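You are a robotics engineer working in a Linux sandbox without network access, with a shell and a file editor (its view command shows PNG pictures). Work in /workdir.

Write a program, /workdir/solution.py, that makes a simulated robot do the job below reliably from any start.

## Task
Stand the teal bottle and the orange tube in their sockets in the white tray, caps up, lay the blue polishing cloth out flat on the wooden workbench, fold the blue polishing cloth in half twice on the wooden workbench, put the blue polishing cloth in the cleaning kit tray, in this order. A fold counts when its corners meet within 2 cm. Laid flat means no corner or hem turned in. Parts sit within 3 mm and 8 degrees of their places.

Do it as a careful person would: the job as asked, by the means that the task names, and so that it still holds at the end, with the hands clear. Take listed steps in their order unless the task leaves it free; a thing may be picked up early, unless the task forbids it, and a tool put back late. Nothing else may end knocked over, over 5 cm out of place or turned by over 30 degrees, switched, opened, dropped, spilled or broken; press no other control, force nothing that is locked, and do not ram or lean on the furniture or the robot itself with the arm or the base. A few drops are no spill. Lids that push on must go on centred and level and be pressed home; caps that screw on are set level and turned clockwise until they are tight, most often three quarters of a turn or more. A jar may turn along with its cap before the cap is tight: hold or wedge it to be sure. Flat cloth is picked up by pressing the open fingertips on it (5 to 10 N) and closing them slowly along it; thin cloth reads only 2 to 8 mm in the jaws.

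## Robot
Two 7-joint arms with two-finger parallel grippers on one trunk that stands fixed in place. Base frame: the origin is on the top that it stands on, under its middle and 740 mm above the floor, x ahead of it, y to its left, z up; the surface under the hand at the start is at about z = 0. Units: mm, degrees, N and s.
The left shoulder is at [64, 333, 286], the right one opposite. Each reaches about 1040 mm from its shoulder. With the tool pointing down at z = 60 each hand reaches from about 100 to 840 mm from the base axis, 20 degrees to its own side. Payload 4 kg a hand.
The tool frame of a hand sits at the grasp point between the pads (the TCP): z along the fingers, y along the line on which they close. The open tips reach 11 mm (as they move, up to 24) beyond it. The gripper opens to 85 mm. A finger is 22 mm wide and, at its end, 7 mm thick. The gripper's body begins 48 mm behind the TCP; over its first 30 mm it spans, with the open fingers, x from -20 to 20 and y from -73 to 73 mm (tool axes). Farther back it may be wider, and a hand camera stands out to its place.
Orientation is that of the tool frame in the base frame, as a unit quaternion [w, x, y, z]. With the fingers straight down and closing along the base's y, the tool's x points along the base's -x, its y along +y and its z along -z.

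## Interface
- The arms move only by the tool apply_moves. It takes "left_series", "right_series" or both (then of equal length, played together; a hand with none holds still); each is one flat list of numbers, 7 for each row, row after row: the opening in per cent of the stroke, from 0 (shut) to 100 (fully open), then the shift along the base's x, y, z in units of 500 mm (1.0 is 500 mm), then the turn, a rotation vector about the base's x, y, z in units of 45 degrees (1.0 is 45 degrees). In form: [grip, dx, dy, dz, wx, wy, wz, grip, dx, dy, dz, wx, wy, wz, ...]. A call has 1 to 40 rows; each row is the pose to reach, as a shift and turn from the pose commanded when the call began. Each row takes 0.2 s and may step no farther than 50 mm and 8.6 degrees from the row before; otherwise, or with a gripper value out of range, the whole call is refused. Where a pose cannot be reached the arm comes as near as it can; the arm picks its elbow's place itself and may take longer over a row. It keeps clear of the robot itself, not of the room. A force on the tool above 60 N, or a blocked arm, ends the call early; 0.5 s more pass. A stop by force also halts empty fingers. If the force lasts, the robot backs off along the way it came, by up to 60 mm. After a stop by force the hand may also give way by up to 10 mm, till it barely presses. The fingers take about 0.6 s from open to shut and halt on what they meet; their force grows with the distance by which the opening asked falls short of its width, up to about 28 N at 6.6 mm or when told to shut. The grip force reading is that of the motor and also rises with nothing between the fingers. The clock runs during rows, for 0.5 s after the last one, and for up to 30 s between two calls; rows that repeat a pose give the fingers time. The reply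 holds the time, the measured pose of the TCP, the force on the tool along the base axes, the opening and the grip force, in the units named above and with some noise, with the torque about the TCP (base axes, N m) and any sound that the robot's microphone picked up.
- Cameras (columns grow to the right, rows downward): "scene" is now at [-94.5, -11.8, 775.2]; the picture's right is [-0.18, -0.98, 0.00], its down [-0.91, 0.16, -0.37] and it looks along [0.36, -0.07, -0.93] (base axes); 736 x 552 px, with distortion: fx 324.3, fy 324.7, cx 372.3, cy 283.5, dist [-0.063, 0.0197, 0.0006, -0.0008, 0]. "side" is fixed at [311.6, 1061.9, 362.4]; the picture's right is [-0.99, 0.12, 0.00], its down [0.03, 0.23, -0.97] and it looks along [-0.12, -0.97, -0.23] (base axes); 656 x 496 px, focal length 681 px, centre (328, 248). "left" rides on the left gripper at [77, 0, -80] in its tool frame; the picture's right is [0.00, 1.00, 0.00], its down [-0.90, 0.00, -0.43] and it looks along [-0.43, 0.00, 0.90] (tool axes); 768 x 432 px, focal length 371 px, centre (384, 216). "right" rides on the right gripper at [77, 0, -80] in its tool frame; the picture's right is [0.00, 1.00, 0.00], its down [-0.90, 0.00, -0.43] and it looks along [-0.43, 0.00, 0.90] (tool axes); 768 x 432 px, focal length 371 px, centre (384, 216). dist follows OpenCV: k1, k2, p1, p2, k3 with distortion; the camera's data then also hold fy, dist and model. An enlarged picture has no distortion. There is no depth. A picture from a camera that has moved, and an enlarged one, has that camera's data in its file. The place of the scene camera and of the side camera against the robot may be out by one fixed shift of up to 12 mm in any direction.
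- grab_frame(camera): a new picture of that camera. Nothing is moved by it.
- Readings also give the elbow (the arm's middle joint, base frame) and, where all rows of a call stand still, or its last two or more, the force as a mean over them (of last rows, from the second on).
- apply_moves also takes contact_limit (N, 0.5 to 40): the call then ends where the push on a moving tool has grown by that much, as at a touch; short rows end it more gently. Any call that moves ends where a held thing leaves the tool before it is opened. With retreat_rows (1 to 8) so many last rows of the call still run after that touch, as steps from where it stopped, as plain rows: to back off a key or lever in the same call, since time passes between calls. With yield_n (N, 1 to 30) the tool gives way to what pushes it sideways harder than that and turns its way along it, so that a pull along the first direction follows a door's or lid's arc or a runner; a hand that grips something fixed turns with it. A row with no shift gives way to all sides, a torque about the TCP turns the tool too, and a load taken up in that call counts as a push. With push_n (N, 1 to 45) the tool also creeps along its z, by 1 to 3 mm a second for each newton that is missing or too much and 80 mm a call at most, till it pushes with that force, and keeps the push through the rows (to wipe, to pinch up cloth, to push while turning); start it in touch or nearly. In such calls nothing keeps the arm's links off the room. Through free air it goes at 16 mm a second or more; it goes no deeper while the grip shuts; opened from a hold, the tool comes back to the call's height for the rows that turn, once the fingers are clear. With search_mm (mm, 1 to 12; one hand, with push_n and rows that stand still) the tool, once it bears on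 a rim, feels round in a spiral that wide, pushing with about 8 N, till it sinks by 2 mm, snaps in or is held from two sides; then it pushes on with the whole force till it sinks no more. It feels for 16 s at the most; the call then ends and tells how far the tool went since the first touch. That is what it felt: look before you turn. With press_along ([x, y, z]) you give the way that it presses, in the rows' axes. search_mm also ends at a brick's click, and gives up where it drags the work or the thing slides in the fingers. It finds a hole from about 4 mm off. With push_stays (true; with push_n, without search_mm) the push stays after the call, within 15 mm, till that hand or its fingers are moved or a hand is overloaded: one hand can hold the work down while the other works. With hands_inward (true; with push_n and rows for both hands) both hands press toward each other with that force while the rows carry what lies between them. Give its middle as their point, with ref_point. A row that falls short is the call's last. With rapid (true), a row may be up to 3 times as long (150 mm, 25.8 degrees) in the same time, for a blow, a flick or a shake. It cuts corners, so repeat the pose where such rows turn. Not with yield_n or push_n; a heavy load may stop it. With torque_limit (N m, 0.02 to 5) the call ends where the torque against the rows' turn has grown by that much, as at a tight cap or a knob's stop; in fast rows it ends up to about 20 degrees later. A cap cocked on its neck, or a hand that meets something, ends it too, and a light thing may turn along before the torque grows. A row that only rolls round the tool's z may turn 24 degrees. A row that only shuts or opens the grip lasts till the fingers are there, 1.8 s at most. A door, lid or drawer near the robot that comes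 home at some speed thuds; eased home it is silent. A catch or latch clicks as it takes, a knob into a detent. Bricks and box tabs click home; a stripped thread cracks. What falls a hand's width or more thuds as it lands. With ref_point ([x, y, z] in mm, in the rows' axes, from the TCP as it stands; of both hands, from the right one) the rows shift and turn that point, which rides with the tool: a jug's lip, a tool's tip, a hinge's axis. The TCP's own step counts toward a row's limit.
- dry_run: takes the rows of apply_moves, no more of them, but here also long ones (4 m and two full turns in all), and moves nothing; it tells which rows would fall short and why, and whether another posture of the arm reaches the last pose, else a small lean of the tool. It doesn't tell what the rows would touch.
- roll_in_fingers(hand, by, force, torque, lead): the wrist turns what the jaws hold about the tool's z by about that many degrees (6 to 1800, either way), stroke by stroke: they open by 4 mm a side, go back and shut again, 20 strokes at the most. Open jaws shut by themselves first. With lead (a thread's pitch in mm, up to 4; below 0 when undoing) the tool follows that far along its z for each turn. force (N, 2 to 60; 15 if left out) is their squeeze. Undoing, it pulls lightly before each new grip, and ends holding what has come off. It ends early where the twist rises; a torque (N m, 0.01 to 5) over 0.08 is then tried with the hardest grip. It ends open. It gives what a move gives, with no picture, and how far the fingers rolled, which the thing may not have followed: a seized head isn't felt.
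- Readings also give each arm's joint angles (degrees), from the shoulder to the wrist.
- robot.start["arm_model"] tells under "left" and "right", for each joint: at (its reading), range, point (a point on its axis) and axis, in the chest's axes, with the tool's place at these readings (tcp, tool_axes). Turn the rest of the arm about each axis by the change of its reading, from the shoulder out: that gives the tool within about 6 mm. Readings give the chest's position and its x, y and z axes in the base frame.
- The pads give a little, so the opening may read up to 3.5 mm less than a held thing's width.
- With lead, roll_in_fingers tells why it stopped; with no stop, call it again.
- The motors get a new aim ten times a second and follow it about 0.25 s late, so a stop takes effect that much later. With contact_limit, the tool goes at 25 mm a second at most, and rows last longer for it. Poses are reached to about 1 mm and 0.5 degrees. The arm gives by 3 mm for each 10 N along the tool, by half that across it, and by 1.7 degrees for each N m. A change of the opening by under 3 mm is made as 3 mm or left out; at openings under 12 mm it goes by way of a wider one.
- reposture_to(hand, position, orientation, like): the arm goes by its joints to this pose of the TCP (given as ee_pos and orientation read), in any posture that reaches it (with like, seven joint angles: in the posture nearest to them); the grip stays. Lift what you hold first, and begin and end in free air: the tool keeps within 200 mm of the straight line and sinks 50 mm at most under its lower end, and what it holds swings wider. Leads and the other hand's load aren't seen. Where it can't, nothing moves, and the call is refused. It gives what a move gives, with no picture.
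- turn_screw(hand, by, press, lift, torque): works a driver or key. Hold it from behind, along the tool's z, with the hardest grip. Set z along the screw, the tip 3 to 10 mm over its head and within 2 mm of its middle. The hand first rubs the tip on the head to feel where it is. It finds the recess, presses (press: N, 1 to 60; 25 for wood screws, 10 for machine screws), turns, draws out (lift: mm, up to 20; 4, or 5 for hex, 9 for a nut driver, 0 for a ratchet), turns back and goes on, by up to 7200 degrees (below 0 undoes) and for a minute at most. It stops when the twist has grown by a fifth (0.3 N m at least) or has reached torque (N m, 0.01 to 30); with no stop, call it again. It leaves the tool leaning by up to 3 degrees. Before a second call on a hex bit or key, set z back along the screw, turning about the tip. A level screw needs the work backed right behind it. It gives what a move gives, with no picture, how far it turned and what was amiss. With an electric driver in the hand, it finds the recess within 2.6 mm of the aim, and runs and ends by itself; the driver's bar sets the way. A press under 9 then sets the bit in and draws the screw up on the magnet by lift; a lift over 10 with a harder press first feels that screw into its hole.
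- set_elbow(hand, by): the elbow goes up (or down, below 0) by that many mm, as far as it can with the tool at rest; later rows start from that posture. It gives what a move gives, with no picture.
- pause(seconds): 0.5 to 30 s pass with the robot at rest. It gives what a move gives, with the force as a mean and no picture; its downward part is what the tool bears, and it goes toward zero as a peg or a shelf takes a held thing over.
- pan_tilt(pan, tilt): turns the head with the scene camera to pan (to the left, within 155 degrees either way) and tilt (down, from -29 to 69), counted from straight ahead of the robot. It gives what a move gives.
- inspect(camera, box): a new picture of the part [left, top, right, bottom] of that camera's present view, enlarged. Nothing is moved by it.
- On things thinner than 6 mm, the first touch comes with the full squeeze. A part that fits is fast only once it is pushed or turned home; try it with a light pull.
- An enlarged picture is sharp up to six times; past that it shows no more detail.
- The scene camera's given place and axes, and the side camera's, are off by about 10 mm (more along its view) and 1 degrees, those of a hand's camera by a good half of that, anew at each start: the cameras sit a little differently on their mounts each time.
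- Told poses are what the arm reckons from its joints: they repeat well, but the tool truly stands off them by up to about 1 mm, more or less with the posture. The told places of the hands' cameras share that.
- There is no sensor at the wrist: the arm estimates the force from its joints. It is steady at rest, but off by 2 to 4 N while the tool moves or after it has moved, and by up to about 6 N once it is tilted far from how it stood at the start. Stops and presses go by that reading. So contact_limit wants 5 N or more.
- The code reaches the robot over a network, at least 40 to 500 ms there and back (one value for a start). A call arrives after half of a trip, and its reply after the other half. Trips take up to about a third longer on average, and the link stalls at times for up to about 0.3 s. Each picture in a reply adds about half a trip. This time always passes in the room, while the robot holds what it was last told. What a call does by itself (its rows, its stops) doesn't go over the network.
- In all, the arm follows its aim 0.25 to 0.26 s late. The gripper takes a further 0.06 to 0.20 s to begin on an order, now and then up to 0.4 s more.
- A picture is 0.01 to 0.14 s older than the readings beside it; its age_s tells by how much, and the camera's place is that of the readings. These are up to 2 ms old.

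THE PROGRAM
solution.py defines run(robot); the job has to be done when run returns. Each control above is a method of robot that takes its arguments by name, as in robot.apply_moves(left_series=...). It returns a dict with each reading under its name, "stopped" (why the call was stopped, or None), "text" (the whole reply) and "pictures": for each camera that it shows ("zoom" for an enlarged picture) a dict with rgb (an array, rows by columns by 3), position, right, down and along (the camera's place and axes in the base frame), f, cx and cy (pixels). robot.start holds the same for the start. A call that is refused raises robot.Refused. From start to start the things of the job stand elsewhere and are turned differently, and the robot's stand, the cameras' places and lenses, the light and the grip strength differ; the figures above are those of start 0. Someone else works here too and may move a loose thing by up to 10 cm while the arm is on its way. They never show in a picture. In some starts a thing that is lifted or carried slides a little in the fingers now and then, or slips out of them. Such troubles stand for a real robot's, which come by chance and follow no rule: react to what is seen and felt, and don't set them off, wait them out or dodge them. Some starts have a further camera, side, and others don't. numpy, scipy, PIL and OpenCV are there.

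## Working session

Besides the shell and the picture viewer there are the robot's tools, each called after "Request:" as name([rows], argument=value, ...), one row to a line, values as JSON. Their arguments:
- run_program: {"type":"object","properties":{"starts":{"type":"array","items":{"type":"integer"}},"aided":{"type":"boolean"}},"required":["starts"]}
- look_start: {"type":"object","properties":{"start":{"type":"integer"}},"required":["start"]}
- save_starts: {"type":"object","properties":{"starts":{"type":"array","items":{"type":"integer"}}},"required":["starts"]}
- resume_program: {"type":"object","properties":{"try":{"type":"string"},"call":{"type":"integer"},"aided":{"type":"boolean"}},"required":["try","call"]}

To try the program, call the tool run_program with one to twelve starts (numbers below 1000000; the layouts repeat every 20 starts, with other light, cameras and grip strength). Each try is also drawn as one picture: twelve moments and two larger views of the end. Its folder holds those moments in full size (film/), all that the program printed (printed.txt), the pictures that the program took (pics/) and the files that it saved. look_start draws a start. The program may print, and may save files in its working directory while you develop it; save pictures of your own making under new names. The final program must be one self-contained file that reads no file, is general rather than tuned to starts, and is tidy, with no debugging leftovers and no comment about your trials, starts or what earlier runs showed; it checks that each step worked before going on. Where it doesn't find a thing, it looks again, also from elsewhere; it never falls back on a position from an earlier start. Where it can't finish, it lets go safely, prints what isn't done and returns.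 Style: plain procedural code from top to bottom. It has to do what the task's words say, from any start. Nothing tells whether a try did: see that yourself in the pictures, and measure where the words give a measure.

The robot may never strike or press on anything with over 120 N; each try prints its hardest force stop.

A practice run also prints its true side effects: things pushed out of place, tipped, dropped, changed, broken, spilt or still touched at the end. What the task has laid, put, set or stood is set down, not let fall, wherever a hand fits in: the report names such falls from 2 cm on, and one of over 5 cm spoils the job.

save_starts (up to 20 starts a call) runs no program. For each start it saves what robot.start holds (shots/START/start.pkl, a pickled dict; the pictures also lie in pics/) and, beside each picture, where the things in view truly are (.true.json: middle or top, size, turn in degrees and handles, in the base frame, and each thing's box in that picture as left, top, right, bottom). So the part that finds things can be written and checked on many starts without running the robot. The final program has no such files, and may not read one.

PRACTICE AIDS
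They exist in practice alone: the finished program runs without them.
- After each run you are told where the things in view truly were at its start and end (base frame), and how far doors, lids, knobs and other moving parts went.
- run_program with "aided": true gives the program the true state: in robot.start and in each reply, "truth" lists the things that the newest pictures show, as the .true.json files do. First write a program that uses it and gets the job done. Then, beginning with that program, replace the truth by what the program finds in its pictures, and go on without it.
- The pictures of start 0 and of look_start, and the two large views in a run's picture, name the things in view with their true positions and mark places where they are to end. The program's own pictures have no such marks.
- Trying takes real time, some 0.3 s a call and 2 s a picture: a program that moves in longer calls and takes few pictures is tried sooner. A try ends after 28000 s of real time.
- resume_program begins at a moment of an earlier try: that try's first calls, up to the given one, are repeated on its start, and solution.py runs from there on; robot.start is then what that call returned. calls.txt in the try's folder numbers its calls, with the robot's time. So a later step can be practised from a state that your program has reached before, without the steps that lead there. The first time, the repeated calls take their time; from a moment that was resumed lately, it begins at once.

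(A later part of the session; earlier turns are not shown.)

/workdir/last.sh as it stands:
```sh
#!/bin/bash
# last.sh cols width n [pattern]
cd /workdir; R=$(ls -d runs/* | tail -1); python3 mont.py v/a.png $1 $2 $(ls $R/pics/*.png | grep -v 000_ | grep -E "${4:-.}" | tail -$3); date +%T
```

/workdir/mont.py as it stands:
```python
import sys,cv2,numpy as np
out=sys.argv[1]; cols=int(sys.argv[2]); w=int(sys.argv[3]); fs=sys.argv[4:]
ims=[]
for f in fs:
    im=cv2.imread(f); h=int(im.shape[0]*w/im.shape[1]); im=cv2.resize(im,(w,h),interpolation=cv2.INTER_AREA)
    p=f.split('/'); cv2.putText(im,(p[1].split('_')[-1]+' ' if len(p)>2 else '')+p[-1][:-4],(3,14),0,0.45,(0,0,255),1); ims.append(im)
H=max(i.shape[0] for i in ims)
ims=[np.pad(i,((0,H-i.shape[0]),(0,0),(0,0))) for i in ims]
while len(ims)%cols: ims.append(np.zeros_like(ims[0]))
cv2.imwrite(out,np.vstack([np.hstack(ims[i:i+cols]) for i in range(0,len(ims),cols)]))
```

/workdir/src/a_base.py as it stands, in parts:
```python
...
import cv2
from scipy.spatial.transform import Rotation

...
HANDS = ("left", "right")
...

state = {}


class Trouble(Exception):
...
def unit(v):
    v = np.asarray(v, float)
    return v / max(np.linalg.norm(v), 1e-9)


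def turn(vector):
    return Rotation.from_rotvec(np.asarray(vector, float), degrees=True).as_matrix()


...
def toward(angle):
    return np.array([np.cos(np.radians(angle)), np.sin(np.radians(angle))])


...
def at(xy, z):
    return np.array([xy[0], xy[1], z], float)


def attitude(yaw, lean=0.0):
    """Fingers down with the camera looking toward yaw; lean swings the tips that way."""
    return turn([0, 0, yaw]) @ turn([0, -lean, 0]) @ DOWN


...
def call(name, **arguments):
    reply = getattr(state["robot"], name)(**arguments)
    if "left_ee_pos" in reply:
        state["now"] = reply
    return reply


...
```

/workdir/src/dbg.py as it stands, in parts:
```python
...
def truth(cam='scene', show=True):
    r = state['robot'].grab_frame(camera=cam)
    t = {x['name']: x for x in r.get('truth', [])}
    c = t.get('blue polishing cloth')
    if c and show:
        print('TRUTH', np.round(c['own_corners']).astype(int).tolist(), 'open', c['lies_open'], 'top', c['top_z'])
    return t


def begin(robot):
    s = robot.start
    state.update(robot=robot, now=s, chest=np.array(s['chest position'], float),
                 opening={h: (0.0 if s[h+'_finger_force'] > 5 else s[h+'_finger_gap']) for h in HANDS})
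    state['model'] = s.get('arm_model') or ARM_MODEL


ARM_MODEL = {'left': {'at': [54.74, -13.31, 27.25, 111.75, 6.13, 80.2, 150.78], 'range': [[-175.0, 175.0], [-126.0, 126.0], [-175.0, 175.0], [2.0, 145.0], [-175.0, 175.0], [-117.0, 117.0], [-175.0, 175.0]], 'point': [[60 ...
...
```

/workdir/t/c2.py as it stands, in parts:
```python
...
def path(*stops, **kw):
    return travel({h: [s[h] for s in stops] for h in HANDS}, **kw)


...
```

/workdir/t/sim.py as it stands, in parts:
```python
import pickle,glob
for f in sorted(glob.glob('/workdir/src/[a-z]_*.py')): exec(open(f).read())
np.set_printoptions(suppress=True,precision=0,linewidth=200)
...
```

Request:
resume_program(try="005_start0", call=5, aided=true)

```text
start 0: the program ran to its end; ended at 49 s after 20 calls; force stops 0; side effects: none; picture: runs/013_start0/film.png
truly, at the start (base frame, mm): teal mist bottle middle [478.0, -210.0, 16.0], turned -84.0 degrees; orange swab tube middle [330.0, -205.0, 9.0], turned 0.0 degrees; blue polishing cloth middle [364.0, 90.0, 16.0], its own corners [[296.0, 162.0, 13.0], [351.0, 89.0, 1.0], [385.0, -76.0, 1.0], [431.0, 176.0, 1.0]], 36% lying open; wooden workbench top [339.0, -135.0, 0.0], turned 90.0 degrees; cleaning kit tray top [340.0, -353.0, 4.0], turned 90.0 degrees; cleaning kit tray middle [340.0, -385.0, 15.0], turned -90.0 degrees
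truly, at the end (base frame, mm): teal mist bottle middle [478.0, -210.0, 16.0], turned -84.0 degrees; orange swab tube middle [330.0, -205.0, 9.0], turned 0.0 degrees; blue polishing cloth middle [364.0, 90.0, 16.0], its own corners [[296.0, 162.0, 13.0], [351.0, 89.0, 1.0], [385.0, -76.0, 1.0], [431.0, 176.0, 1.0]], 36% lying open; wooden workbench top [339.0, -135.0, 0.0], turned 90.0 degrees; cleaning kit tray top [340.0, -353.0, 4.0], turned 90.0 degrees
  t24 r p[ 314 -439  226] g85.3 F[0 1 0] el505 
  t26 r p[ 363 -486  117] g85.3 F[0 1 1] el434 
  t29 r p[ 329 -471  119] g85.3 F[ 1  1 -1] el518 
  t33 r p[ 342 -481  149] g85.3 F[1 2 0] el559 
  elbow right -100 5
  t37 r p[ 340 -428  106] g85.3 F[0 2 0] el543 
  t41 r p[ 398 -200  198] g85.3 F[ 0 -1  0] el450 
  t43 r p[ 474 -196   99] g85.3 F[-2  0  1] el400 
  t45 r p[ 345 -197  100] g85.3 F[0 2 2] el425 
  elbow right 0 -6
  t48 r p[326  50 274] g85.3 F[ 0 -1  0] el527
```

```bash
cd /workdir && ./last.sh 3 640 10; ls runs/013_start0 runs/013_start0/pics
```

```text
02:04:44
runs/013_start0:
calls.txt
film
film.png
pics
printed.txt
solution.py
views.pkl

runs/013_start0/pics:
010_right.json
010_right.png
012_right.json
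012_right.png
013_zoom.json
013_zoom.png
016_right.json
016_right.png
018_right.json
018_right.png
022_right.json
022_right.png
025_right.json
025_right.png
027_right.json
027_right.png
029_right.json
029_right.png
032_right.json
032_right.png
```

View /workdir/v/a.png

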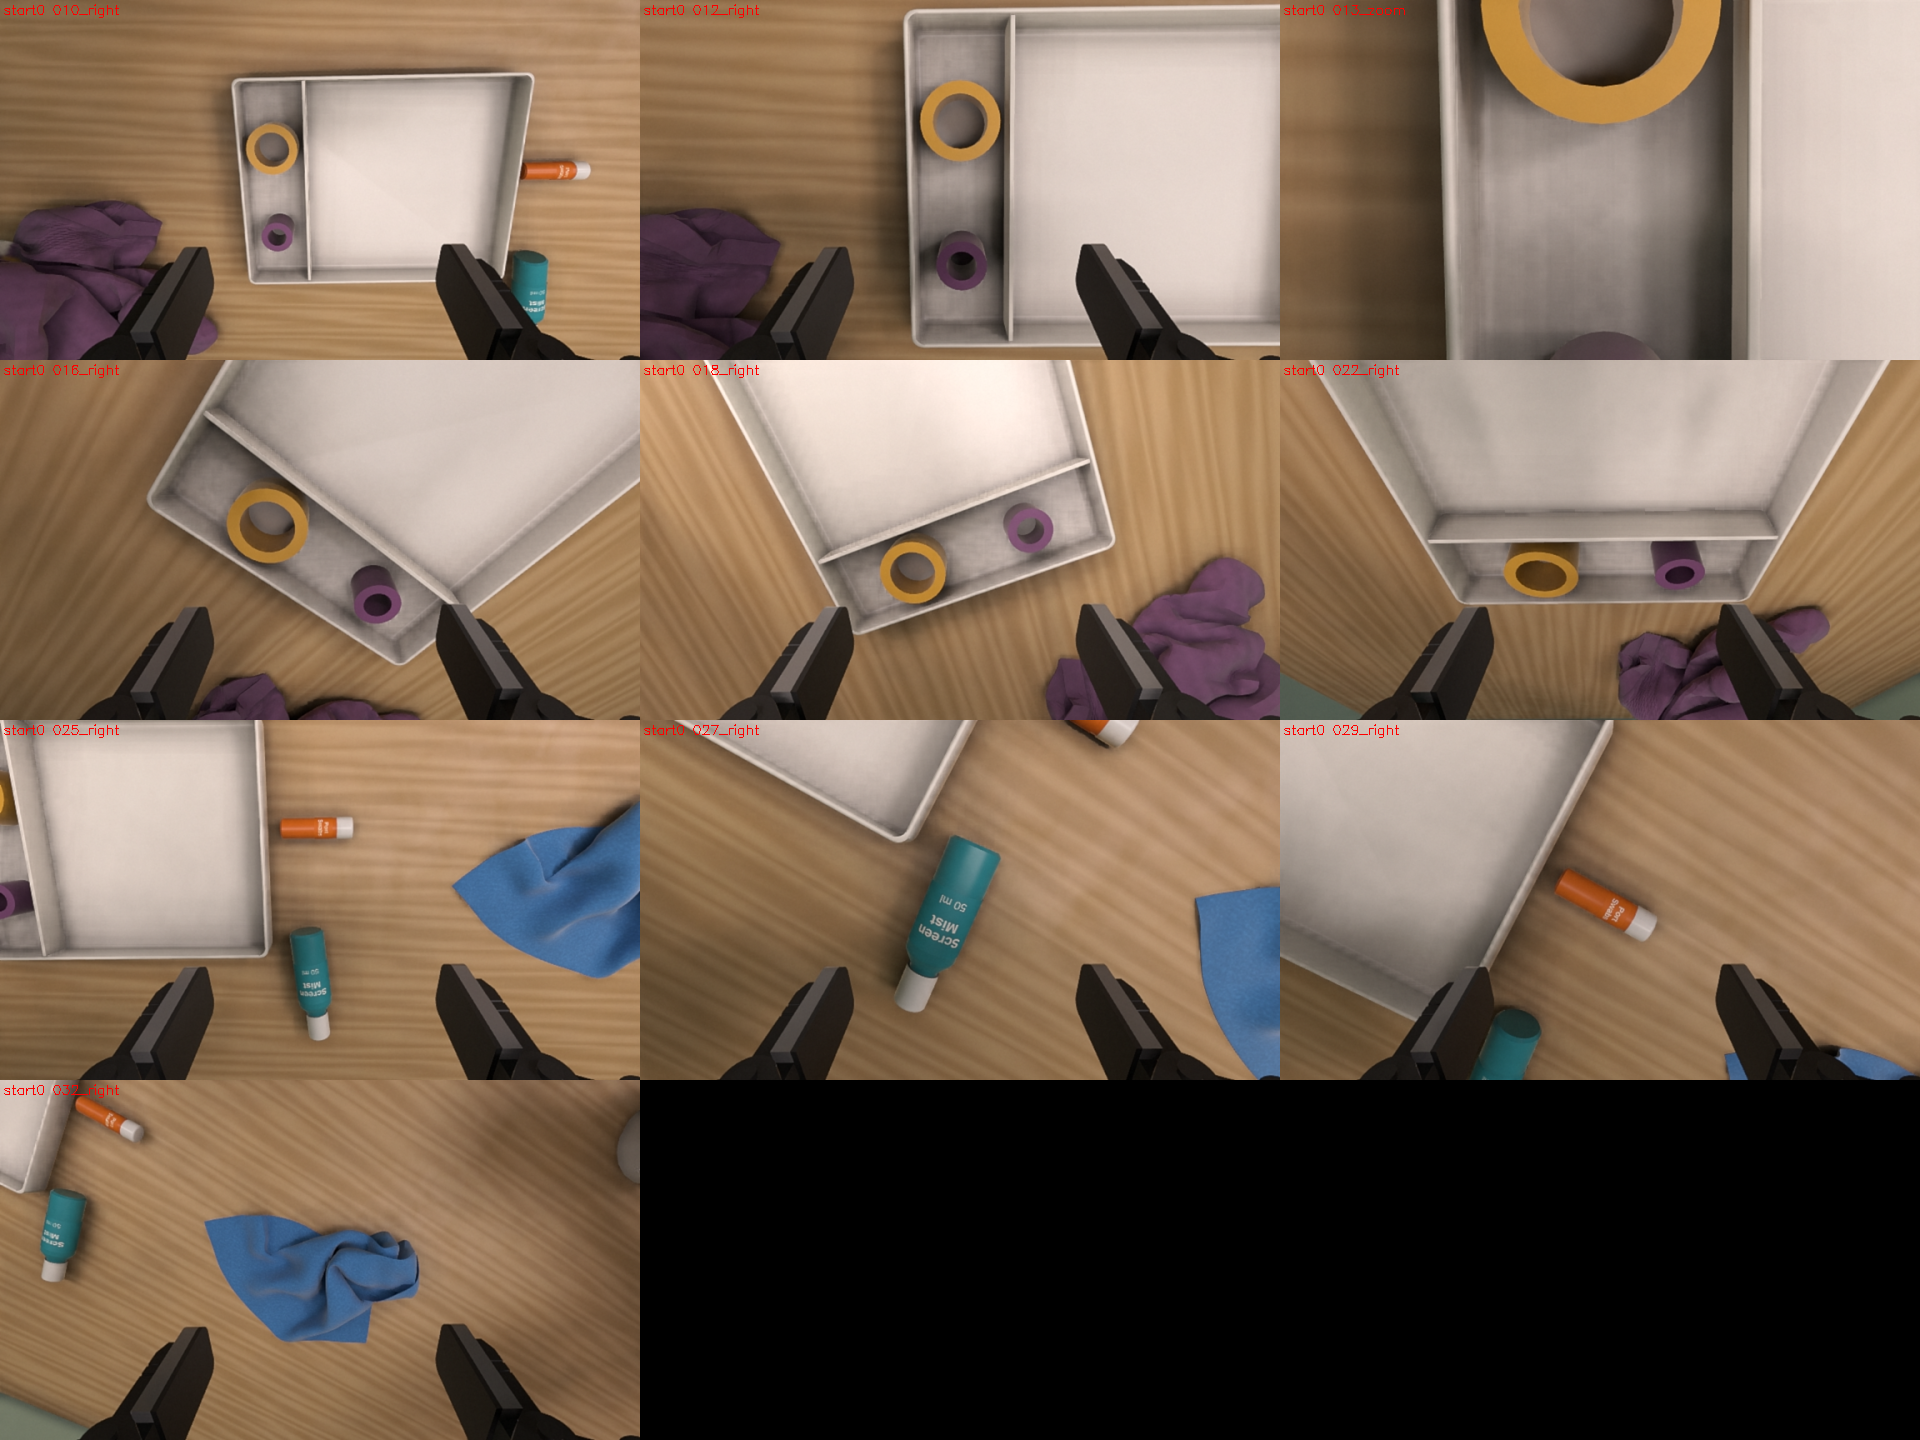

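```bash
cd /workdir
cat > t/r1.py <<'EOF'
import pickle, numpy as np, cv2
from scipy.optimize import least_squares, minimize
from scipy.ndimage import map_coordinates
G={}; exec(open('/workdir/src/a_base.py').read(),G); globals().update(G)
V=pickle.load(open('/workdir/runs/013_start0/views.pkl','rb'))
pics=[v[0]['pictures']['right'] for v in V if 'right' in v[0]['pictures']]
print({k:v for k,v in pics[0].items() if k!='rgb'}, pics[0]['rgb'].dtype)
for i,uv in [(0,(326,156)),(0,(325,272)),(0,(500,200)),(0,(600,60)),(0,(640,205)),(0,(636,325)),(0,(100,270)),(1,(345,145)),(1,(385,338)),(5,(730,180)),(5,(413,128)),(5,(360,128)),(5,(370,270))]:
    p=pics[i]['rgb'][uv[1],uv[0]]; print(i,uv,p,cv2.cvtColor(p[None,None],cv2.COLOR_RGB2HSV_FULL)[0,0]*[360/256,1/255,1/255])
EOF
python3 t/r1.py; python3 - <<'EOF'
import cv2,numpy as np
ims=[cv2.resize(cv2.imread(f'/workdir/shots/{k}/pics/000_right.png'),(384,216),interpolation=cv2.INTER_AREA) for k in range(20)]
cv2.imwrite('/workdir/v/a.png',np.vstack([np.hstack(ims[i:i+4]) for i in range(0,20,4)]))
EOF
```

```text
{'position': array([ 252.1, -438.7,  316.9]), 'right': array([ 3.7e-03,  1.0e+00, -1.0e-04]), 'down': array([ 0.9651, -0.0035,  0.2618]), 'along': array([ 0.2618, -0.001 , -0.9651]), 'f': 370.8, 'cx': 384.0, 'cy': 216.0, 'age_s': 0.04} uint8
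0 (326, 156) [185 136  68] [35.15625     0.63137255  0.7254902 ]
0 (325, 272) [124  77 111] [316.40625      0.38039216   0.48627451]
0 (500, 200) [233 219 209] [25.3125      0.10196078  0.91372549]
0 (600, 60) [179 144 113] [28.125       0.36862745  0.70196078]
0 (640, 205) [215 126  88] [18.28125     0.59215686  0.84313725]
0 (636, 325) [ 45 117 123] [184.21875      0.63529412   0.48235294]
0 (100, 270) [78 51 68] [3.22031250e+02 3.45098039e-01 3.05882353e-01]
1 (345, 145) [193 139  60] [35.15625     0.69019608  0.75686275]
1 (385, 338) [93 60 83] [317.8125       0.35294118   0.36470588]
5 (730, 180) [ 46  77 113] [212.34375      0.59215686   0.44313725]
5 (413, 128) [224 211 204] [21.09375     0.09019608  0.87843137]
5 (360, 128) [205 105  54] [19.6875      0.7372549   0.80392157]
5 (370, 270) [ 42  99 104] [184.21875      0.59607843   0.40784314]
```

View /workdir/v/a.png

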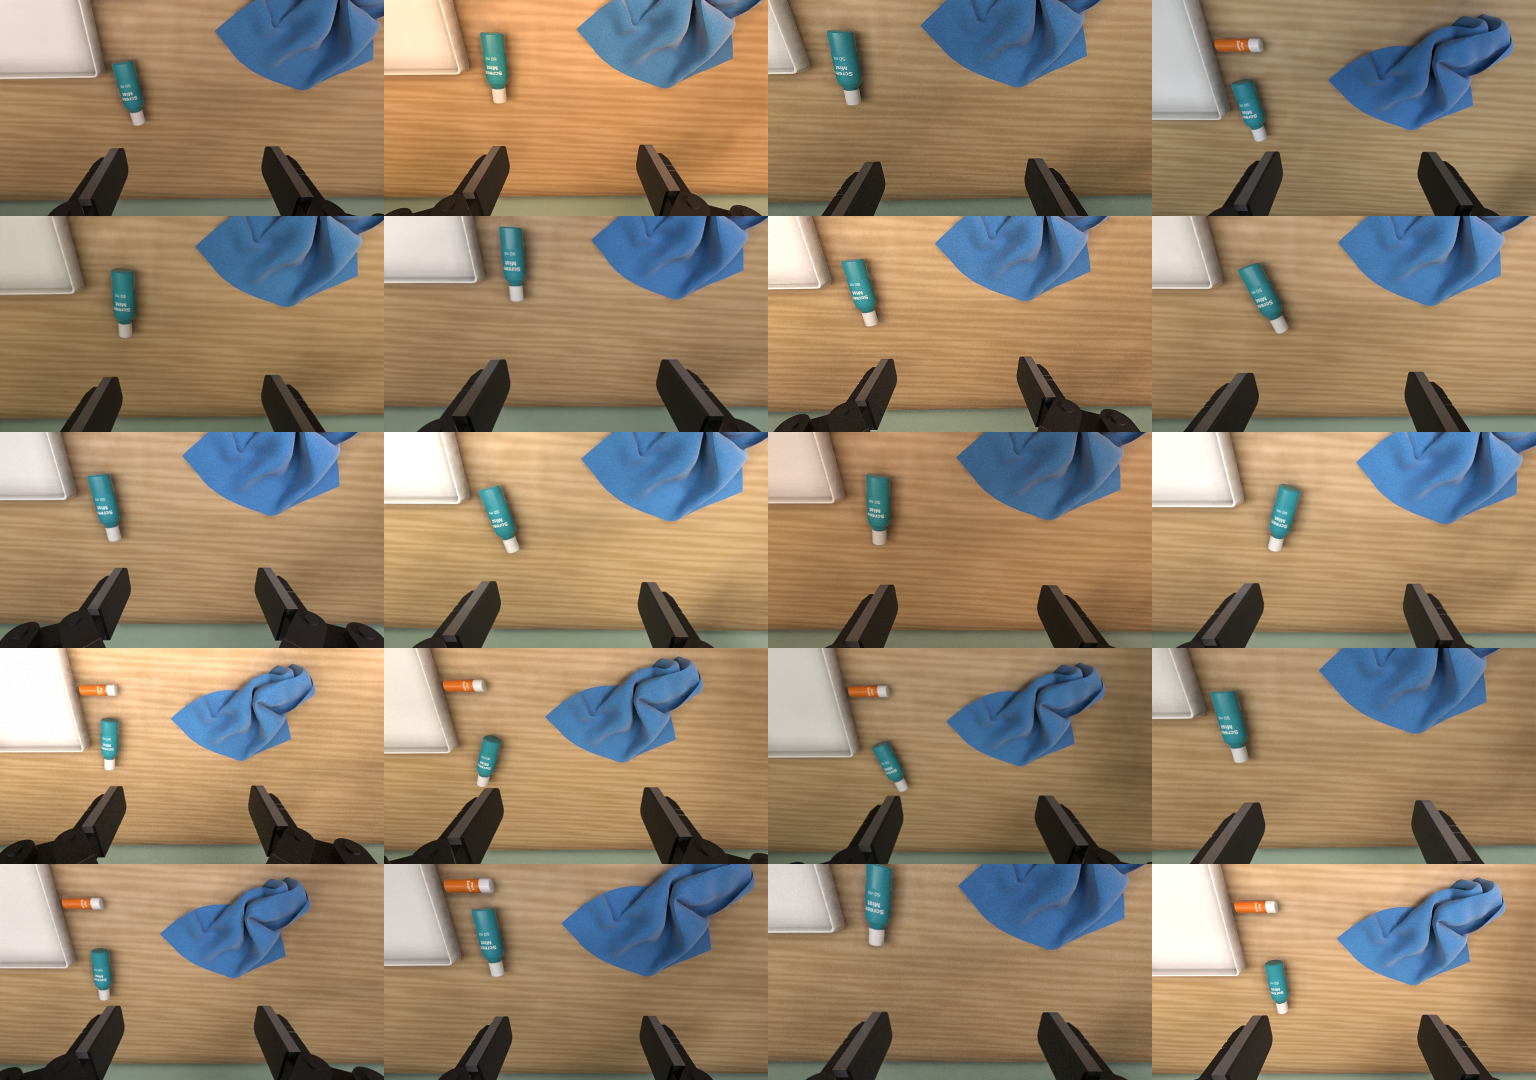

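```bash
cd /workdir && cat > src/b_sight.py <<'EOF'
# ----------------------------------------------------------------- cameras

def project(view, points):
    """Pixels of base-frame points in a picture."""
    local = (np.asarray(points, float) - view["position"]) @ np.array([view["right"], view["down"], view["along"]]).T
    depth = np.maximum(local[..., 2], 1.0)
    x, y = local[..., 0] / depth, local[..., 1] / depth
    if view.get("dist") is not None:
        k1, k2, p1, p2, k3 = view["dist"]
        s = x * x + y * y
        bend = 1 + k1 * s + k2 * s ** 2 + k3 * s ** 3
        x, y = x * bend + 2 * p1 * x * y + p2 * (s + 2 * x * x), y * bend + p1 * (s + 2 * y * y) + 2 * p2 * x * y
    return np.stack([view["cx"] - 0.5 + view["f"] * x, view["cy"] - 0.5 + view.get("fy", view["f"]) * y], -1)


def overhead(view, centre, half, z, step):
    """The picture redrawn on the level plane z, with the base-frame place of each cell."""
    offsets = np.arange(-half, half + step / 2, step)
    cells = np.stack(np.meshgrid(centre[0] + offsets, centre[1] + offsets, indexing="ij"), -1)
    pixels = project(view, np.dstack([cells, np.full(cells.shape[:2], z)])).astype(np.float32)
    return cv2.remap(view["rgb"], pixels[..., 0], pixels[..., 1], cv2.INTER_LINEAR), cells
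EOF
cat > t/col.py <<'EOF'
import pickle, json, numpy as np, cv2
G={}; exec(open('/workdir/src/a_base.py').read()+open('/workdir/src/b_sight.py').read(),G); globals().update(G)
WOOD=np.array([170.,135,100])
def hsv(p):
    return cv2.cvtColor((np.asarray(p,np.float32)/255).reshape(1,-1,3),cv2.COLOR_RGB2HSV)[0]
for cam in ('scene','right'):
  for k in range(20):
    s=pickle.load(open(f'/workdir/shots/{k}/start.pkl','rb')); v=s['pictures'][cam]
    T={t['name']+('t' if 'top' in t else ''):t for t in json.load(open(f'/workdir/shots/{k}/pics/000_scene.true.json'))['things']}
    im,c=overhead(v,(400,0),300,0,4); px=im.reshape(-1,3).astype(float); px=px[px.max(1)>40]
    w=np.median(px,0); g=WOOD/w
    out=[np.round(w).astype(int)]
    def at_(xy,z,h):
        im,_=overhead(v,xy,h,z,1); p=im.reshape(-1,3).astype(float); p=np.median(p,0); H=hsv(p*g)[0]; return '%3d %.2f %.2f'%tuple(H)
    b=T['teal mist bottle']; d=toward(b['yaw']+90)
    t=T['orange swab tube']['centre']; cl=T['blue polishing cloth']['centre']; tr=T['cleaning kit trayt']['top']
    W=hsv(px*g); W=W[(W[:,0]<60)&(W[:,1]>.25)]
    print(cam,k,out[0],'| teal',at_(np.array(b['centre'][:2])-d*30,16,8),'| or',at_((t[0],t[1]-12),9,4),'| blue',at_((cl[0]+20,cl[1]-90),5,15),'| tray',at_((tr[0]+50,tr[1]+50),4,15),'| woodS99 %.2f'%np.percentile(W[:,1],99))
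EOF
python3 t/col.py
```

```text
scene 0 [207 171 130] | teal 181 0.54 0.44 | or  22 0.72 0.74 | blue 212 0.47 0.58 | tray  25 0.07 0.82 | woodS99 0.49
scene 1 [172 141 105] | teal  50 0.25 0.45 | or  25 0.67 0.88 | blue 211 0.53 0.59 | tray  28 0.09 0.89 | woodS99 0.50
scene 2 [170 144 109] | teal 183 0.62 0.50 | or  25 0.67 0.78 | blue 212 0.52 0.55 | tray  26 0.11 0.92 | woodS99 0.49
scene 3 [184 149 113] | teal 183 0.59 0.49 | or  22 0.80 0.76 | blue 212 0.52 0.47 | tray  29 0.12 0.89 | woodS99 0.50
scene 4 [176 144 107] | teal 182 0.52 0.49 | or  30 0.44 0.64 | blue 210 0.55 0.58 | tray  26 0.12 0.82 | woodS99 0.50
scene 5 [165 133 104] | teal 166 0.46 0.39 | or  23 0.58 0.44 | blue 211 0.51 0.60 | tray  27 0.12 0.91 | woodS99 0.49
scene 6 [181 137  96] | teal 177 0.32 0.45 | or  27 0.44 0.64 | blue 211 0.55 0.66 | tray  20 0.07 0.93 | woodS99 0.49
scene 7 [186 158 125] | teal 181 0.58 0.46 | or  22 0.72 0.80 | blue 210 0.53 0.59 | tray  29 0.12 0.86 | woodS99 0.49
scene 8 [171 148 120] | teal  33 0.37 0.52 | or  27 0.57 0.64 | blue 209 0.53 0.64 | tray  32 0.12 0.95 | woodS99 0.50
scene 9 [170 142 109] | teal 180 0.60 0.49 | or  23 0.80 0.72 | blue 209 0.47 0.53 | tray  36 0.09 0.85 | woodS99 0.51
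scene 10 [167 136 102] | teal 182 0.62 0.50 | or  29 0.46 0.67 | blue 210 0.54 0.55 | tray  28 0.11 0.89 | woodS99 0.50
scene 11 [198 156 119] | teal 175 0.45 0.42 | or  25 0.70 0.47 | blue 211 0.47 0.61 | tray  55 0.06 0.86 | woodS99 0.50
scene 12 [225 183 141] | teal 151 0.32 0.33 | or  28 0.43 0.52 | blue 210 0.53 0.53 | tray  34 0.07 0.76 | woodS99 0.50
scene 13 [191 155 121] | teal 183 0.60 0.53 | or  25 0.52 0.66 | blue 210 0.52 0.62 | tray  26 0.09 0.87 | woodS99 0.49
scene 14 [176 141 107] | teal 184 0.61 0.55 | or  23 0.71 0.78 | blue 211 0.49 0.60 | tray  27 0.09 0.90 | woodS99 0.51
scene 15 [177 146 111] | teal 184 0.54 0.55 | or  26 0.55 0.73 | blue 210 0.54 0.63 | tray  24 0.09 0.92 | woodS99 0.50
scene 16 [184 152 118] | teal  29 0.41 0.61 | or  29 0.43 0.72 | blue 211 0.56 0.56 | tray  25 0.12 0.86 | woodS99 0.49
scene 17 [155 124  94] | teal  35 0.36 0.47 | or  33 0.42 0.71 | blue 211 0.57 0.60 | tray  32 0.12 0.93 | woodS99 0.51
scene 18 [179 144 111] | teal 182 0.59 0.51 | or  28 0.76 0.49 | blue 213 0.53 0.53 | tray  31 0.11 0.90 | woodS99 0.50
scene 19 [204 166 125] | teal 181 0.57 0.51 | or  25 0.77 0.50 | blue 211 0.51 0.56 | tray  39 0.08 0.83 | woodS99 0.51
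right 0 [152 118  86] | teal 187 0.56 0.60 | or   0 0.00 0.00 | blue 211 0.58 0.65 | tray  22 0.08 1.02 | woodS99 0.48
right 1 [202 143  89] | teal 189 0.51 0.64 | or   0 0.00 0.00 | blue 213 0.57 0.71 | tray 186 0.05 0.89 | woodS99 0.49
right 2 [147 118  86] | teal 184 0.56 0.41 | or   0 0.00 0.00 | blue 213 0.59 0.61 | tray  23 0.09 0.92 | woodS99 0.49
right 3 [145 123  97] | teal 185 0.57 0.56 | or  23 0.85 0.83 | blue 210 0.56 0.51 | tray  28 0.11 0.93 | woodS99 0.49
right 4 [145 118  83] | teal 186 0.60 0.54 | or   0 0.00 0.00 | blue 213 0.58 0.67 | tray  16 0.09 0.94 | woodS99 0.50
right 5 [158 127  96] | teal 186 0.44 0.60 | or   0 0.00 0.00 | blue 211 0.58 0.65 | tray  27 0.10 0.96 | woodS99 0.48
right 6 [180 138  97] | teal 187 0.47 0.68 | or   0 0.00 0.00 | blue 213 0.58 0.72 | tray 165 0.03 0.97 | woodS99 0.49
right 7 [166 136 101] | teal 180 0.51 0.36 | or   0 0.00 0.00 | blue 211 0.57 0.66 | tray  22 0.11 0.88 | woodS99 0.49
right 8 [168 137 103] | teal 186 0.53 0.62 | or   0 0.00 0.00 | blue 212 0.57 0.69 | tray  22 0.08 0.94 | woodS99 0.48
right 9 [192 158 115] | teal 185 0.53 0.59 | or   0 0.00 0.00 | blue 212 0.56 0.59 | tray 330 0.03 0.89 | woodS99 0.49
right 10 [162 121  84] | teal 185 0.57 0.58 | or   0 0.00 0.00 | blue 212 0.58 0.58 | tray  18 0.08 0.97 | woodS99 0.50
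right 11 [180 147 108] | teal 185 0.63 0.59 | or   0 0.00 0.00 | blue 212 0.56 0.70 | tray  19 0.05 0.94 | woodS99 0.48
right 12 [195 155 117] | teal 181 0.56 0.60 | or  24 0.81 0.87 | blue 209 0.52 0.65 | tray  57 0.02 0.87 | woodS99 0.52
right 13 [180 145 104] | teal 185 0.64 0.53 | or  22 0.81 0.83 | blue 212 0.55 0.63 | tray  21 0.10 0.91 | woodS99 0.49
right 14 [140 115  85] | teal 184 0.60 0.60 | or  23 0.86 0.89 | blue 210 0.56 0.63 | tray  26 0.09 0.97 | woodS99 0.51
right 15 [162 132  97] | teal 183 0.57 0.42 | or   0 0.00 0.00 | blue 212 0.59 0.63 | tray  21 0.08 0.87 | woodS99 0.48
right 16 [160 130  99] | teal 184 0.63 0.59 | or  22 0.81 0.92 | blue 211 0.55 0.65 | tray  26 0.11 0.99 | woodS99 0.50
right 17 [141 114  87] | teal 185 0.45 0.69 | or  26 0.66 0.70 | blue 211 0.56 0.68 | tray  30 0.09 1.03 | woodS99 0.49
right 18 [150 122  92] | teal 187 0.52 0.63 | or   0 0.00 0.00 | blue 212 0.59 0.60 | tray  23 0.09 0.98 | woodS99 0.49
right 19 [195 156 117] | teal 183 0.61 0.55 | or  23 0.79 0.86 | blue 210 0.53 0.62 | tray  47 0.05 0.87 | woodS99 0.51
```

```bash
cd /workdir && cat > src/b_sight.py <<'EOF'
# ----------------------------------------------------------------- cameras

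def project(view, points):
    """Pixels of base-frame points in a picture."""
    local = (np.asarray(points, float) - view["position"]) @ view["axes"]
    depth = np.maximum(local[..., 2], 1.0)
    x, y = local[..., 0] / depth, local[..., 1] / depth
    if view.get("dist") is not None:
        k1, k2, p1, p2, k3 = view["dist"]
        s = x * x + y * y
        bend = 1 + k1 * s + k2 * s ** 2 + k3 * s ** 3
        x, y = x * bend + 2 * p1 * x * y + p2 * (s + 2 * x * x), y * bend + p1 * (s + 2 * y * y) + 2 * p2 * x * y
    return np.stack([view["cx"] - 0.5 + view["f"] * x, view["cy"] - 0.5 + view.get("fy", view["f"]) * y], -1)


def redraw(view, points):
    """The picture's colours at a grid of base-frame points; black where it shows nothing."""
    pixels = project(view, points).astype(np.float32)
    return cv2.remap(view["rgb"], pixels[..., 0], pixels[..., 1], cv2.INTER_LINEAR)


def overhead(view, centre, half, z, step):
    """The picture redrawn on the level plane z, with the base-frame place of each cell."""
    offsets = np.arange(-half, half + step / 2, step)
    cells = np.stack(np.meshgrid(centre[0] + offsets, centre[1] + offsets, indexing="ij"), -1)
    return redraw(view, np.dstack([cells, np.full(cells.shape[:2], float(z))])), cells


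def remounted(view, error):
    """The view with its camera shifted and turned on its mount."""
    position, axes = view["told"]
    return dict(view, position=position + axes @ error[:3], axes=axes @ turn(error[3:]))


def as_view(picture, camera):
    """A picture with the colour cast and the known error of the mount taken out."""
    told = (np.array(picture["position"], float), np.array([picture[k] for k in ("right", "down", "along")]).T)
    view = remounted(dict(picture, told=told, rgb=picture["rgb"].astype(np.float32) / 255), state["mount"][camera])
    if camera not in state["gain"]:
        bench = overhead(view, (400, 0), 300, 0, 4)[0].reshape(-1, 3)
        state["gain"][camera] = WOOD / np.median(bench[(bench[:, 0] > 0.15) & (bench[:, 0] > 1.15 * bench[:, 2])], 0)
    view["rgb"] *= state["gain"][camera]
    return view


def look(camera):
    return as_view(call("grab_frame", camera=camera)["pictures"][camera], camera)


def viewpoint(target, yaw, lean, distance):
    """The hand's pose from which its camera looks at the target."""
    r = attitude(yaw, lean)
    return np.asarray(target, float) - r @ (CAMERA + unit([-0.43, 0, 0.90]) * distance), r


def coloured(rgb, name):
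    hue, saturation, value = np.moveaxis(cv2.cvtColor(rgb, cv2.COLOR_RGB2HSV), -1, 0)
    hues, saturations, dimmest = COLOURS[name]
    return ((hue >= hues[0]) & (hue <= hues[1]) & (saturation >= saturations[0])
            & (saturation <= saturations[1]) & (value >= dimmest))


def patches(mask, least):
    """The connected parts of a mask with at least that many cells, largest first."""
    count, labels, stats, _ = cv2.connectedComponentsWithStats(mask.astype(np.uint8))
    order = sorted(range(1, count), key=lambda i: -stats[i, cv2.CC_STAT_AREA])
    return [labels == i for i in order if stats[i, cv2.CC_STAT_AREA] >= least]


def morph(mask, operation, size):
    kernel = cv2.getStructuringElement(cv2.MORPH_ELLIPSE, (size, size))
    return cv2.morphologyEx(mask.astype(np.uint8), operation, kernel) > 0


def hull(mask):
    return cv2.fillConvexPoly(np.zeros(mask.shape, np.uint8), cv2.convexHull(cv2.findNonZero(mask.astype(np.uint8))), 1) > 0


def rectangle(points):
    """Middle, unit vector of the long side, length and width of the tightest rectangle."""
    corners = cv2.boxPoints(cv2.minAreaRect(np.asarray(points, np.float32))).astype(float)
    long, short = sorted([corners[1] - corners[0], corners[2] - corners[1]], key=np.linalg.norm, reverse=True)
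    return corners.mean(0), unit(long), np.linalg.norm(long), np.linalg.norm(short)


# ------------------------------------------------------------ tray, sockets

def see_tray(view, z=30.0):
    """The white tray's rectangle and the middles of the coloured rings in it, widest first."""
    rgb, cells = overhead(view, view["position"] + 300 * view["axes"][:, 2], 420, z, 1.0)
    for white in patches(coloured(rgb, "white"), 12000):
        inside = hull(white)
        rings = patches(morph(coloured(rgb, "bright") & morph(inside, cv2.MORPH_ERODE, 11), cv2.MORPH_OPEN, 3), 300)
        rings = [cells[hull(ring)] for ring in rings]
        rings = [ring.mean(0) for ring in rings if rectangle(ring)[2] < 75 and rectangle(ring)[3] > 22]
        if len(rings) == 2:
            return rectangle(cells[inside]), rings
    return None


def see_ring(view, guess, reach=14.0):
    """Middle, inner and outer radius of a ring's top, on the plane of the guess, and how plain it is."""
    step, half = 0.25, 50.0
    rgb, _ = overhead(view, guess, half, guess[2], step)
    shades = cv2.GaussianBlur(np.log(rgb + 0.05), (0, 0), 1.5)
    shades = np.dstack([shades.mean(2), 2 * (shades[..., 0] - shades[..., 1]), 2 * (shades[..., 2] - shades[..., 1])])
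    slopes = np.gradient(shades, axis=0), np.gradient(shades, axis=1)
    spokes = toward(np.arange(0, 360, 7.5)).T

    def best(middles, radii):
        points = ((middles[:, None, None] + radii[:, None, None] * spokes + half) / step).astype(np.float32)
        points = points.reshape(len(middles), -1, 2)
        along = [cv2.remap(s, points[..., 1], points[..., 0], cv2.INTER_LINEAR).reshape(len(middles), len(radii), -1, 3)
                 for s in slopes]
        edge = np.sqrt(np.linalg.norm(along[0] * spokes[:, :1] + along[1] * spokes[:, 1:], axis=-1)).mean(-1)
        apart = radii[None, :] - radii[:, None]
        pairs = (edge[:, :, None] + edge[:, None, :]) * ((apart > 3.5) & (apart < 12))
        i, inner, outer = np.unravel_index(pairs.argmax(), pairs.shape)
        return middles[i], radii[inner], radii[outer], pairs.max() / (2 * np.median(edge))

    def grid(extent, pitch):
        line = np.arange(-extent, extent + pitch / 2, pitch)
        return np.stack(np.meshgrid(line, line), -1).reshape(-1, 2)

    middle, inner, outer, plainness = best(grid(reach, 0.7), np.arange(7.0, 32.0, 0.5))
    close = np.arange(-0.6, 0.61, 0.1)
    middle, inner, outer, _ = best(middle + grid(0.7, 0.07), np.r_[inner + close, outer + close])
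    return at(guess[:2] + middle, guess[2]), inner, outer, plainness


def fit_mount(sightings, rings):
    """The camera's error on its mount and the rings' places that best explain all sightings."""
    def misses(x):
        pixels = [project(remounted(view, x[:6]), x[6 + 3 * i:9 + 3 * i]) - pixel for view, i, pixel in sightings]
        return np.r_[np.ravel(pixels), x[:3] / 8, x[3:6] / 1.0]

    fit = least_squares(misses, np.r_[np.zeros(6), np.ravel(rings)], loss="soft_l1")
    return fit.x[:6], fit.x[6:].reshape(-1, 3), np.abs(fit.fun[:-6])


EOF
python3 - <<'EOF'
p='/workdir/src/a_base.py'; s=open(p).read()
s=s.replace("from scipy.spatial.transform","from scipy.optimize import least_squares\nfrom scipy.spatial.transform")
s=s.replace('''
state = {}
''','''CAMERA = np.array([77.0, 0.0, -80.0])

WOOD = np.array([0.667, 0.529, 0.392], np.float32)
COLOURS = {              # hue range, saturation range and least value, once the bench is made WOOD
    "teal": ((150, 198), (0.25, 1), 0.12),
    "orange": ((5, 32), (0.63, 1), 0.3),
    "blue": ((199, 250), (0.12, 1), 0.08),
    "white": ((0, 360), (0, 0.24), 0.42),
    "bright": ((0, 360), (0.27, 1), 0.08),
}

state = {}
''')
open(p,'w').write(s)
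p='/workdir/src/dbg.py'; s=open(p).read()
s=s.replace("    state['model'] = s.get('arm_model') or ARM_MODEL\n","    state['model'] = s.get('arm_model') or ARM_MODEL\n    state.update(mount={c: np.zeros(6) for c in ('left', 'right', 'scene', 'side')}, gain={})\n")
open(p,'w').write(s)
EOF
cat > t/lib.py <<'EOF'
import pickle, glob, json, time, numpy as np, cv2
exec(''.join(open(f).read() for f in sorted(glob.glob('/workdir/src/[a-z]_*.py'))))
np.set_printoptions(precision=2, suppress=True, linewidth=160)
def fresh(k=0):
    s=pickle.load(open(f'/workdir/shots/{k}/start.pkl','rb'))
    state.update(now=s, chest=np.array(s['chest position'],float), model=s['arm_model'], opening={h:85 for h in HANDS}, mount={c: np.zeros(6) for c in ('left','right','scene','side')}, gain={})
    return {c:as_view(s['pictures'][c],c) for c in ('left','right','scene')}
def load(path, cam=None):
    j=json.load(open(path.replace('.png','.json'))); j['rgb']=cv2.imread(path)[...,::-1].copy()
    return as_view(j, cam or path.split('_')[-1][:-4])
def show(ims, cols=3, out='/workdir/v/a.png'):
    ims=[(np.clip(i,0,1)*255).astype(np.uint8)[...,::-1] if i.dtype!=np.uint8 else i[...,::-1] for i in ims]
    h=max(i.shape[0] for i in ims); w=max(i.shape[1] for i in ims)
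    ims=[np.pad(i,((0,h-i.shape[0]),(0,w-i.shape[1]),(0,0))) for i in ims]
    while len(ims)%cols: ims.append(ims[0]*0)
    cv2.imwrite(out,np.vstack([np.hstack(ims[i:i+cols]) for i in range(0,len(ims),cols)]))
EOF
cat > t/r1.py <<'EOF'
exec(open('/workdir/t/lib.py').read())
fresh(0)
V=[load(f) for f in sorted(glob.glob('/workdir/runs/013_start0/pics/*right.png'))]
for v in V[:6]: print(see_tray(v))
rings=[at(r,30) for r in see_tray(V[0])[1]]
S=[]; ims=[]
for v in V[:5]:
    for i,g in enumerate(rings):
        t=time.time(); m,a,b,q=see_ring(v,g); print(i,m,a,b,round(q,2),round(time.time()-t,2))
        S.append((v,i,project(v,m)))
        im=overhead(v,g,40,30,.25)[0]; c=((m-g)[1::-1]+40)*4
        for r in (a,b): cv2.circle(im,tuple((c*16).astype(int)),int(r*64),(0,1,0),1,shift=4)
        ims.append(im)
show(ims,4)
for sub in (S,S[:8],S[2:]):
    e,R,res=fit_mount(sub,rings); print(e,R.ravel(),res)
e,R,res=fit_mount(S,rings)
for v in V[:3]:
    for g in R: print(see_ring(remounted(v,e),g,3))
    print(see_tray(remounted(v,e)))
EOF
python3 t/r1.py
```

```text
((array([ 338.57, -381.67]), array([ 0.01, -1.  ]), np.float64(270.59315838761773), np.float64(210.59811613162935)), [array([ 299.97, -483.81]), array([ 389.15, -482.49])])
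((array([ 339.19, -399.82]), array([ 0.02, -1.  ]), np.float64(236.3148217666611), np.float64(209.9274758557852)), [array([ 300.89, -485.2 ]), array([ 389.73, -484.09])])
None
((array([ 319.24, -475.28]), array([ 0.94, -0.34]), np.float64(265.03308904588545), np.float64(242.96945424815746)), [array([ 303.96, -487.08]), array([ 391.6 , -487.31])])
((array([ 346.39, -450.7 ]), array([1., 0.]), np.float64(221.0), np.float64(177.0)), [array([ 303.62, -483.53]), array([ 388.86, -478.72])])
None
0 [ 300.53 -484.23   30.  ] 16.1 24.0 2.28 0.43
1 [ 389.92 -482.7    30.  ] 9.0 15.6 2.63 0.24
0 [ 300.81 -485.35   30.  ] 16.1 24.0 2.88 0.24
1 [ 389.99 -484.17   30.  ] 9.1 15.6 2.87 0.25
0 [ 301.86 -486.33   30.  ] 16.2 23.8 2.73 0.24
1 [ 391.18 -484.87   30.  ] 9.1 15.7 3.13 0.24
0 [ 302.28 -488.99   30.  ] 16.1 23.9 2.55 0.41
1 [ 391.53 -487.39   30.  ] 9.3 15.8 3.18 0.25
0 [ 301.93 -488.29   30.  ] 16.2 24.0 2.61 0.24
1 [ 391.53 -486.2    30.  ] 9.1 15.9 3.29 0.24
[-0.52 -0.66 -1.13  0.03 -0.48 -0.09] [ 299.75 -487.45   29.77  389.82 -486.14   28.99] [0.01 0.12 0.07 0.04 0.03 0.17 0.14 0.16 0.1  0.45 0.   0.22 0.53 0.08 0.08 0.11 0.31 0.3  0.18 0.13]
[-0.78 -0.76 -0.78  0.05 -0.43 -0.03] [ 299.66 -487.6    28.66  389.93 -486.31   28.16] [0.05 0.02 0.09 0.   0.11 0.05 0.13 0.07 0.04 0.03 0.05 0.08 0.19 0.1  0.14 0.15]
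[-0.86 -0.27  0.15  0.12 -0.37 -0.08] [ 300.04 -487.45   29.67  389.57 -486.16   28.87] [0.01 0.18 0.08 0.12 0.04 0.45 0.03 0.26 0.52 0.08 0.17 0.11 0.35 0.25 0.2  0.16]
(array([ 299.69, -487.44,   29.77]), np.float64(16.2), np.float64(24.2), np.float64(1.975234272534096))
(array([ 389.83, -486.06,   28.99]), np.float64(9.1), np.float64(15.8), np.float64(2.5030838758664387))
((array([ 337.67, -385.21]), array([ 0.01, -1.  ]), np.float64(270.4707542783929), np.float64(210.7713224769801)), [array([ 299.01, -487.08]), array([ 388.6, -485.7])])
(array([ 299.83, -487.51,   29.77]), np.float64(16.2), np.float64(24.1), np.float64(2.463314534774905))
(array([ 389.9 , -486.2 ,   28.99]), np.float64(9.2), np.float64(15.8), np.float64(2.79032030521719))
((array([ 338.2 , -402.53]), array([ 0.02, -1.  ]), np.float64(235.44779862942914), np.float64(210.03778884081945)), [array([ 299.87, -487.39]), array([ 389.25, -486.17])])
(array([ 299.69, -487.3 ,   29.77]), np.float64(16.3), np.float64(24.0), np.float64(2.456580409861495))
(array([ 389.69, -485.99,   28.99]), np.float64(9.2), np.float64(15.8), np.float64(2.919870751160162))
None
```

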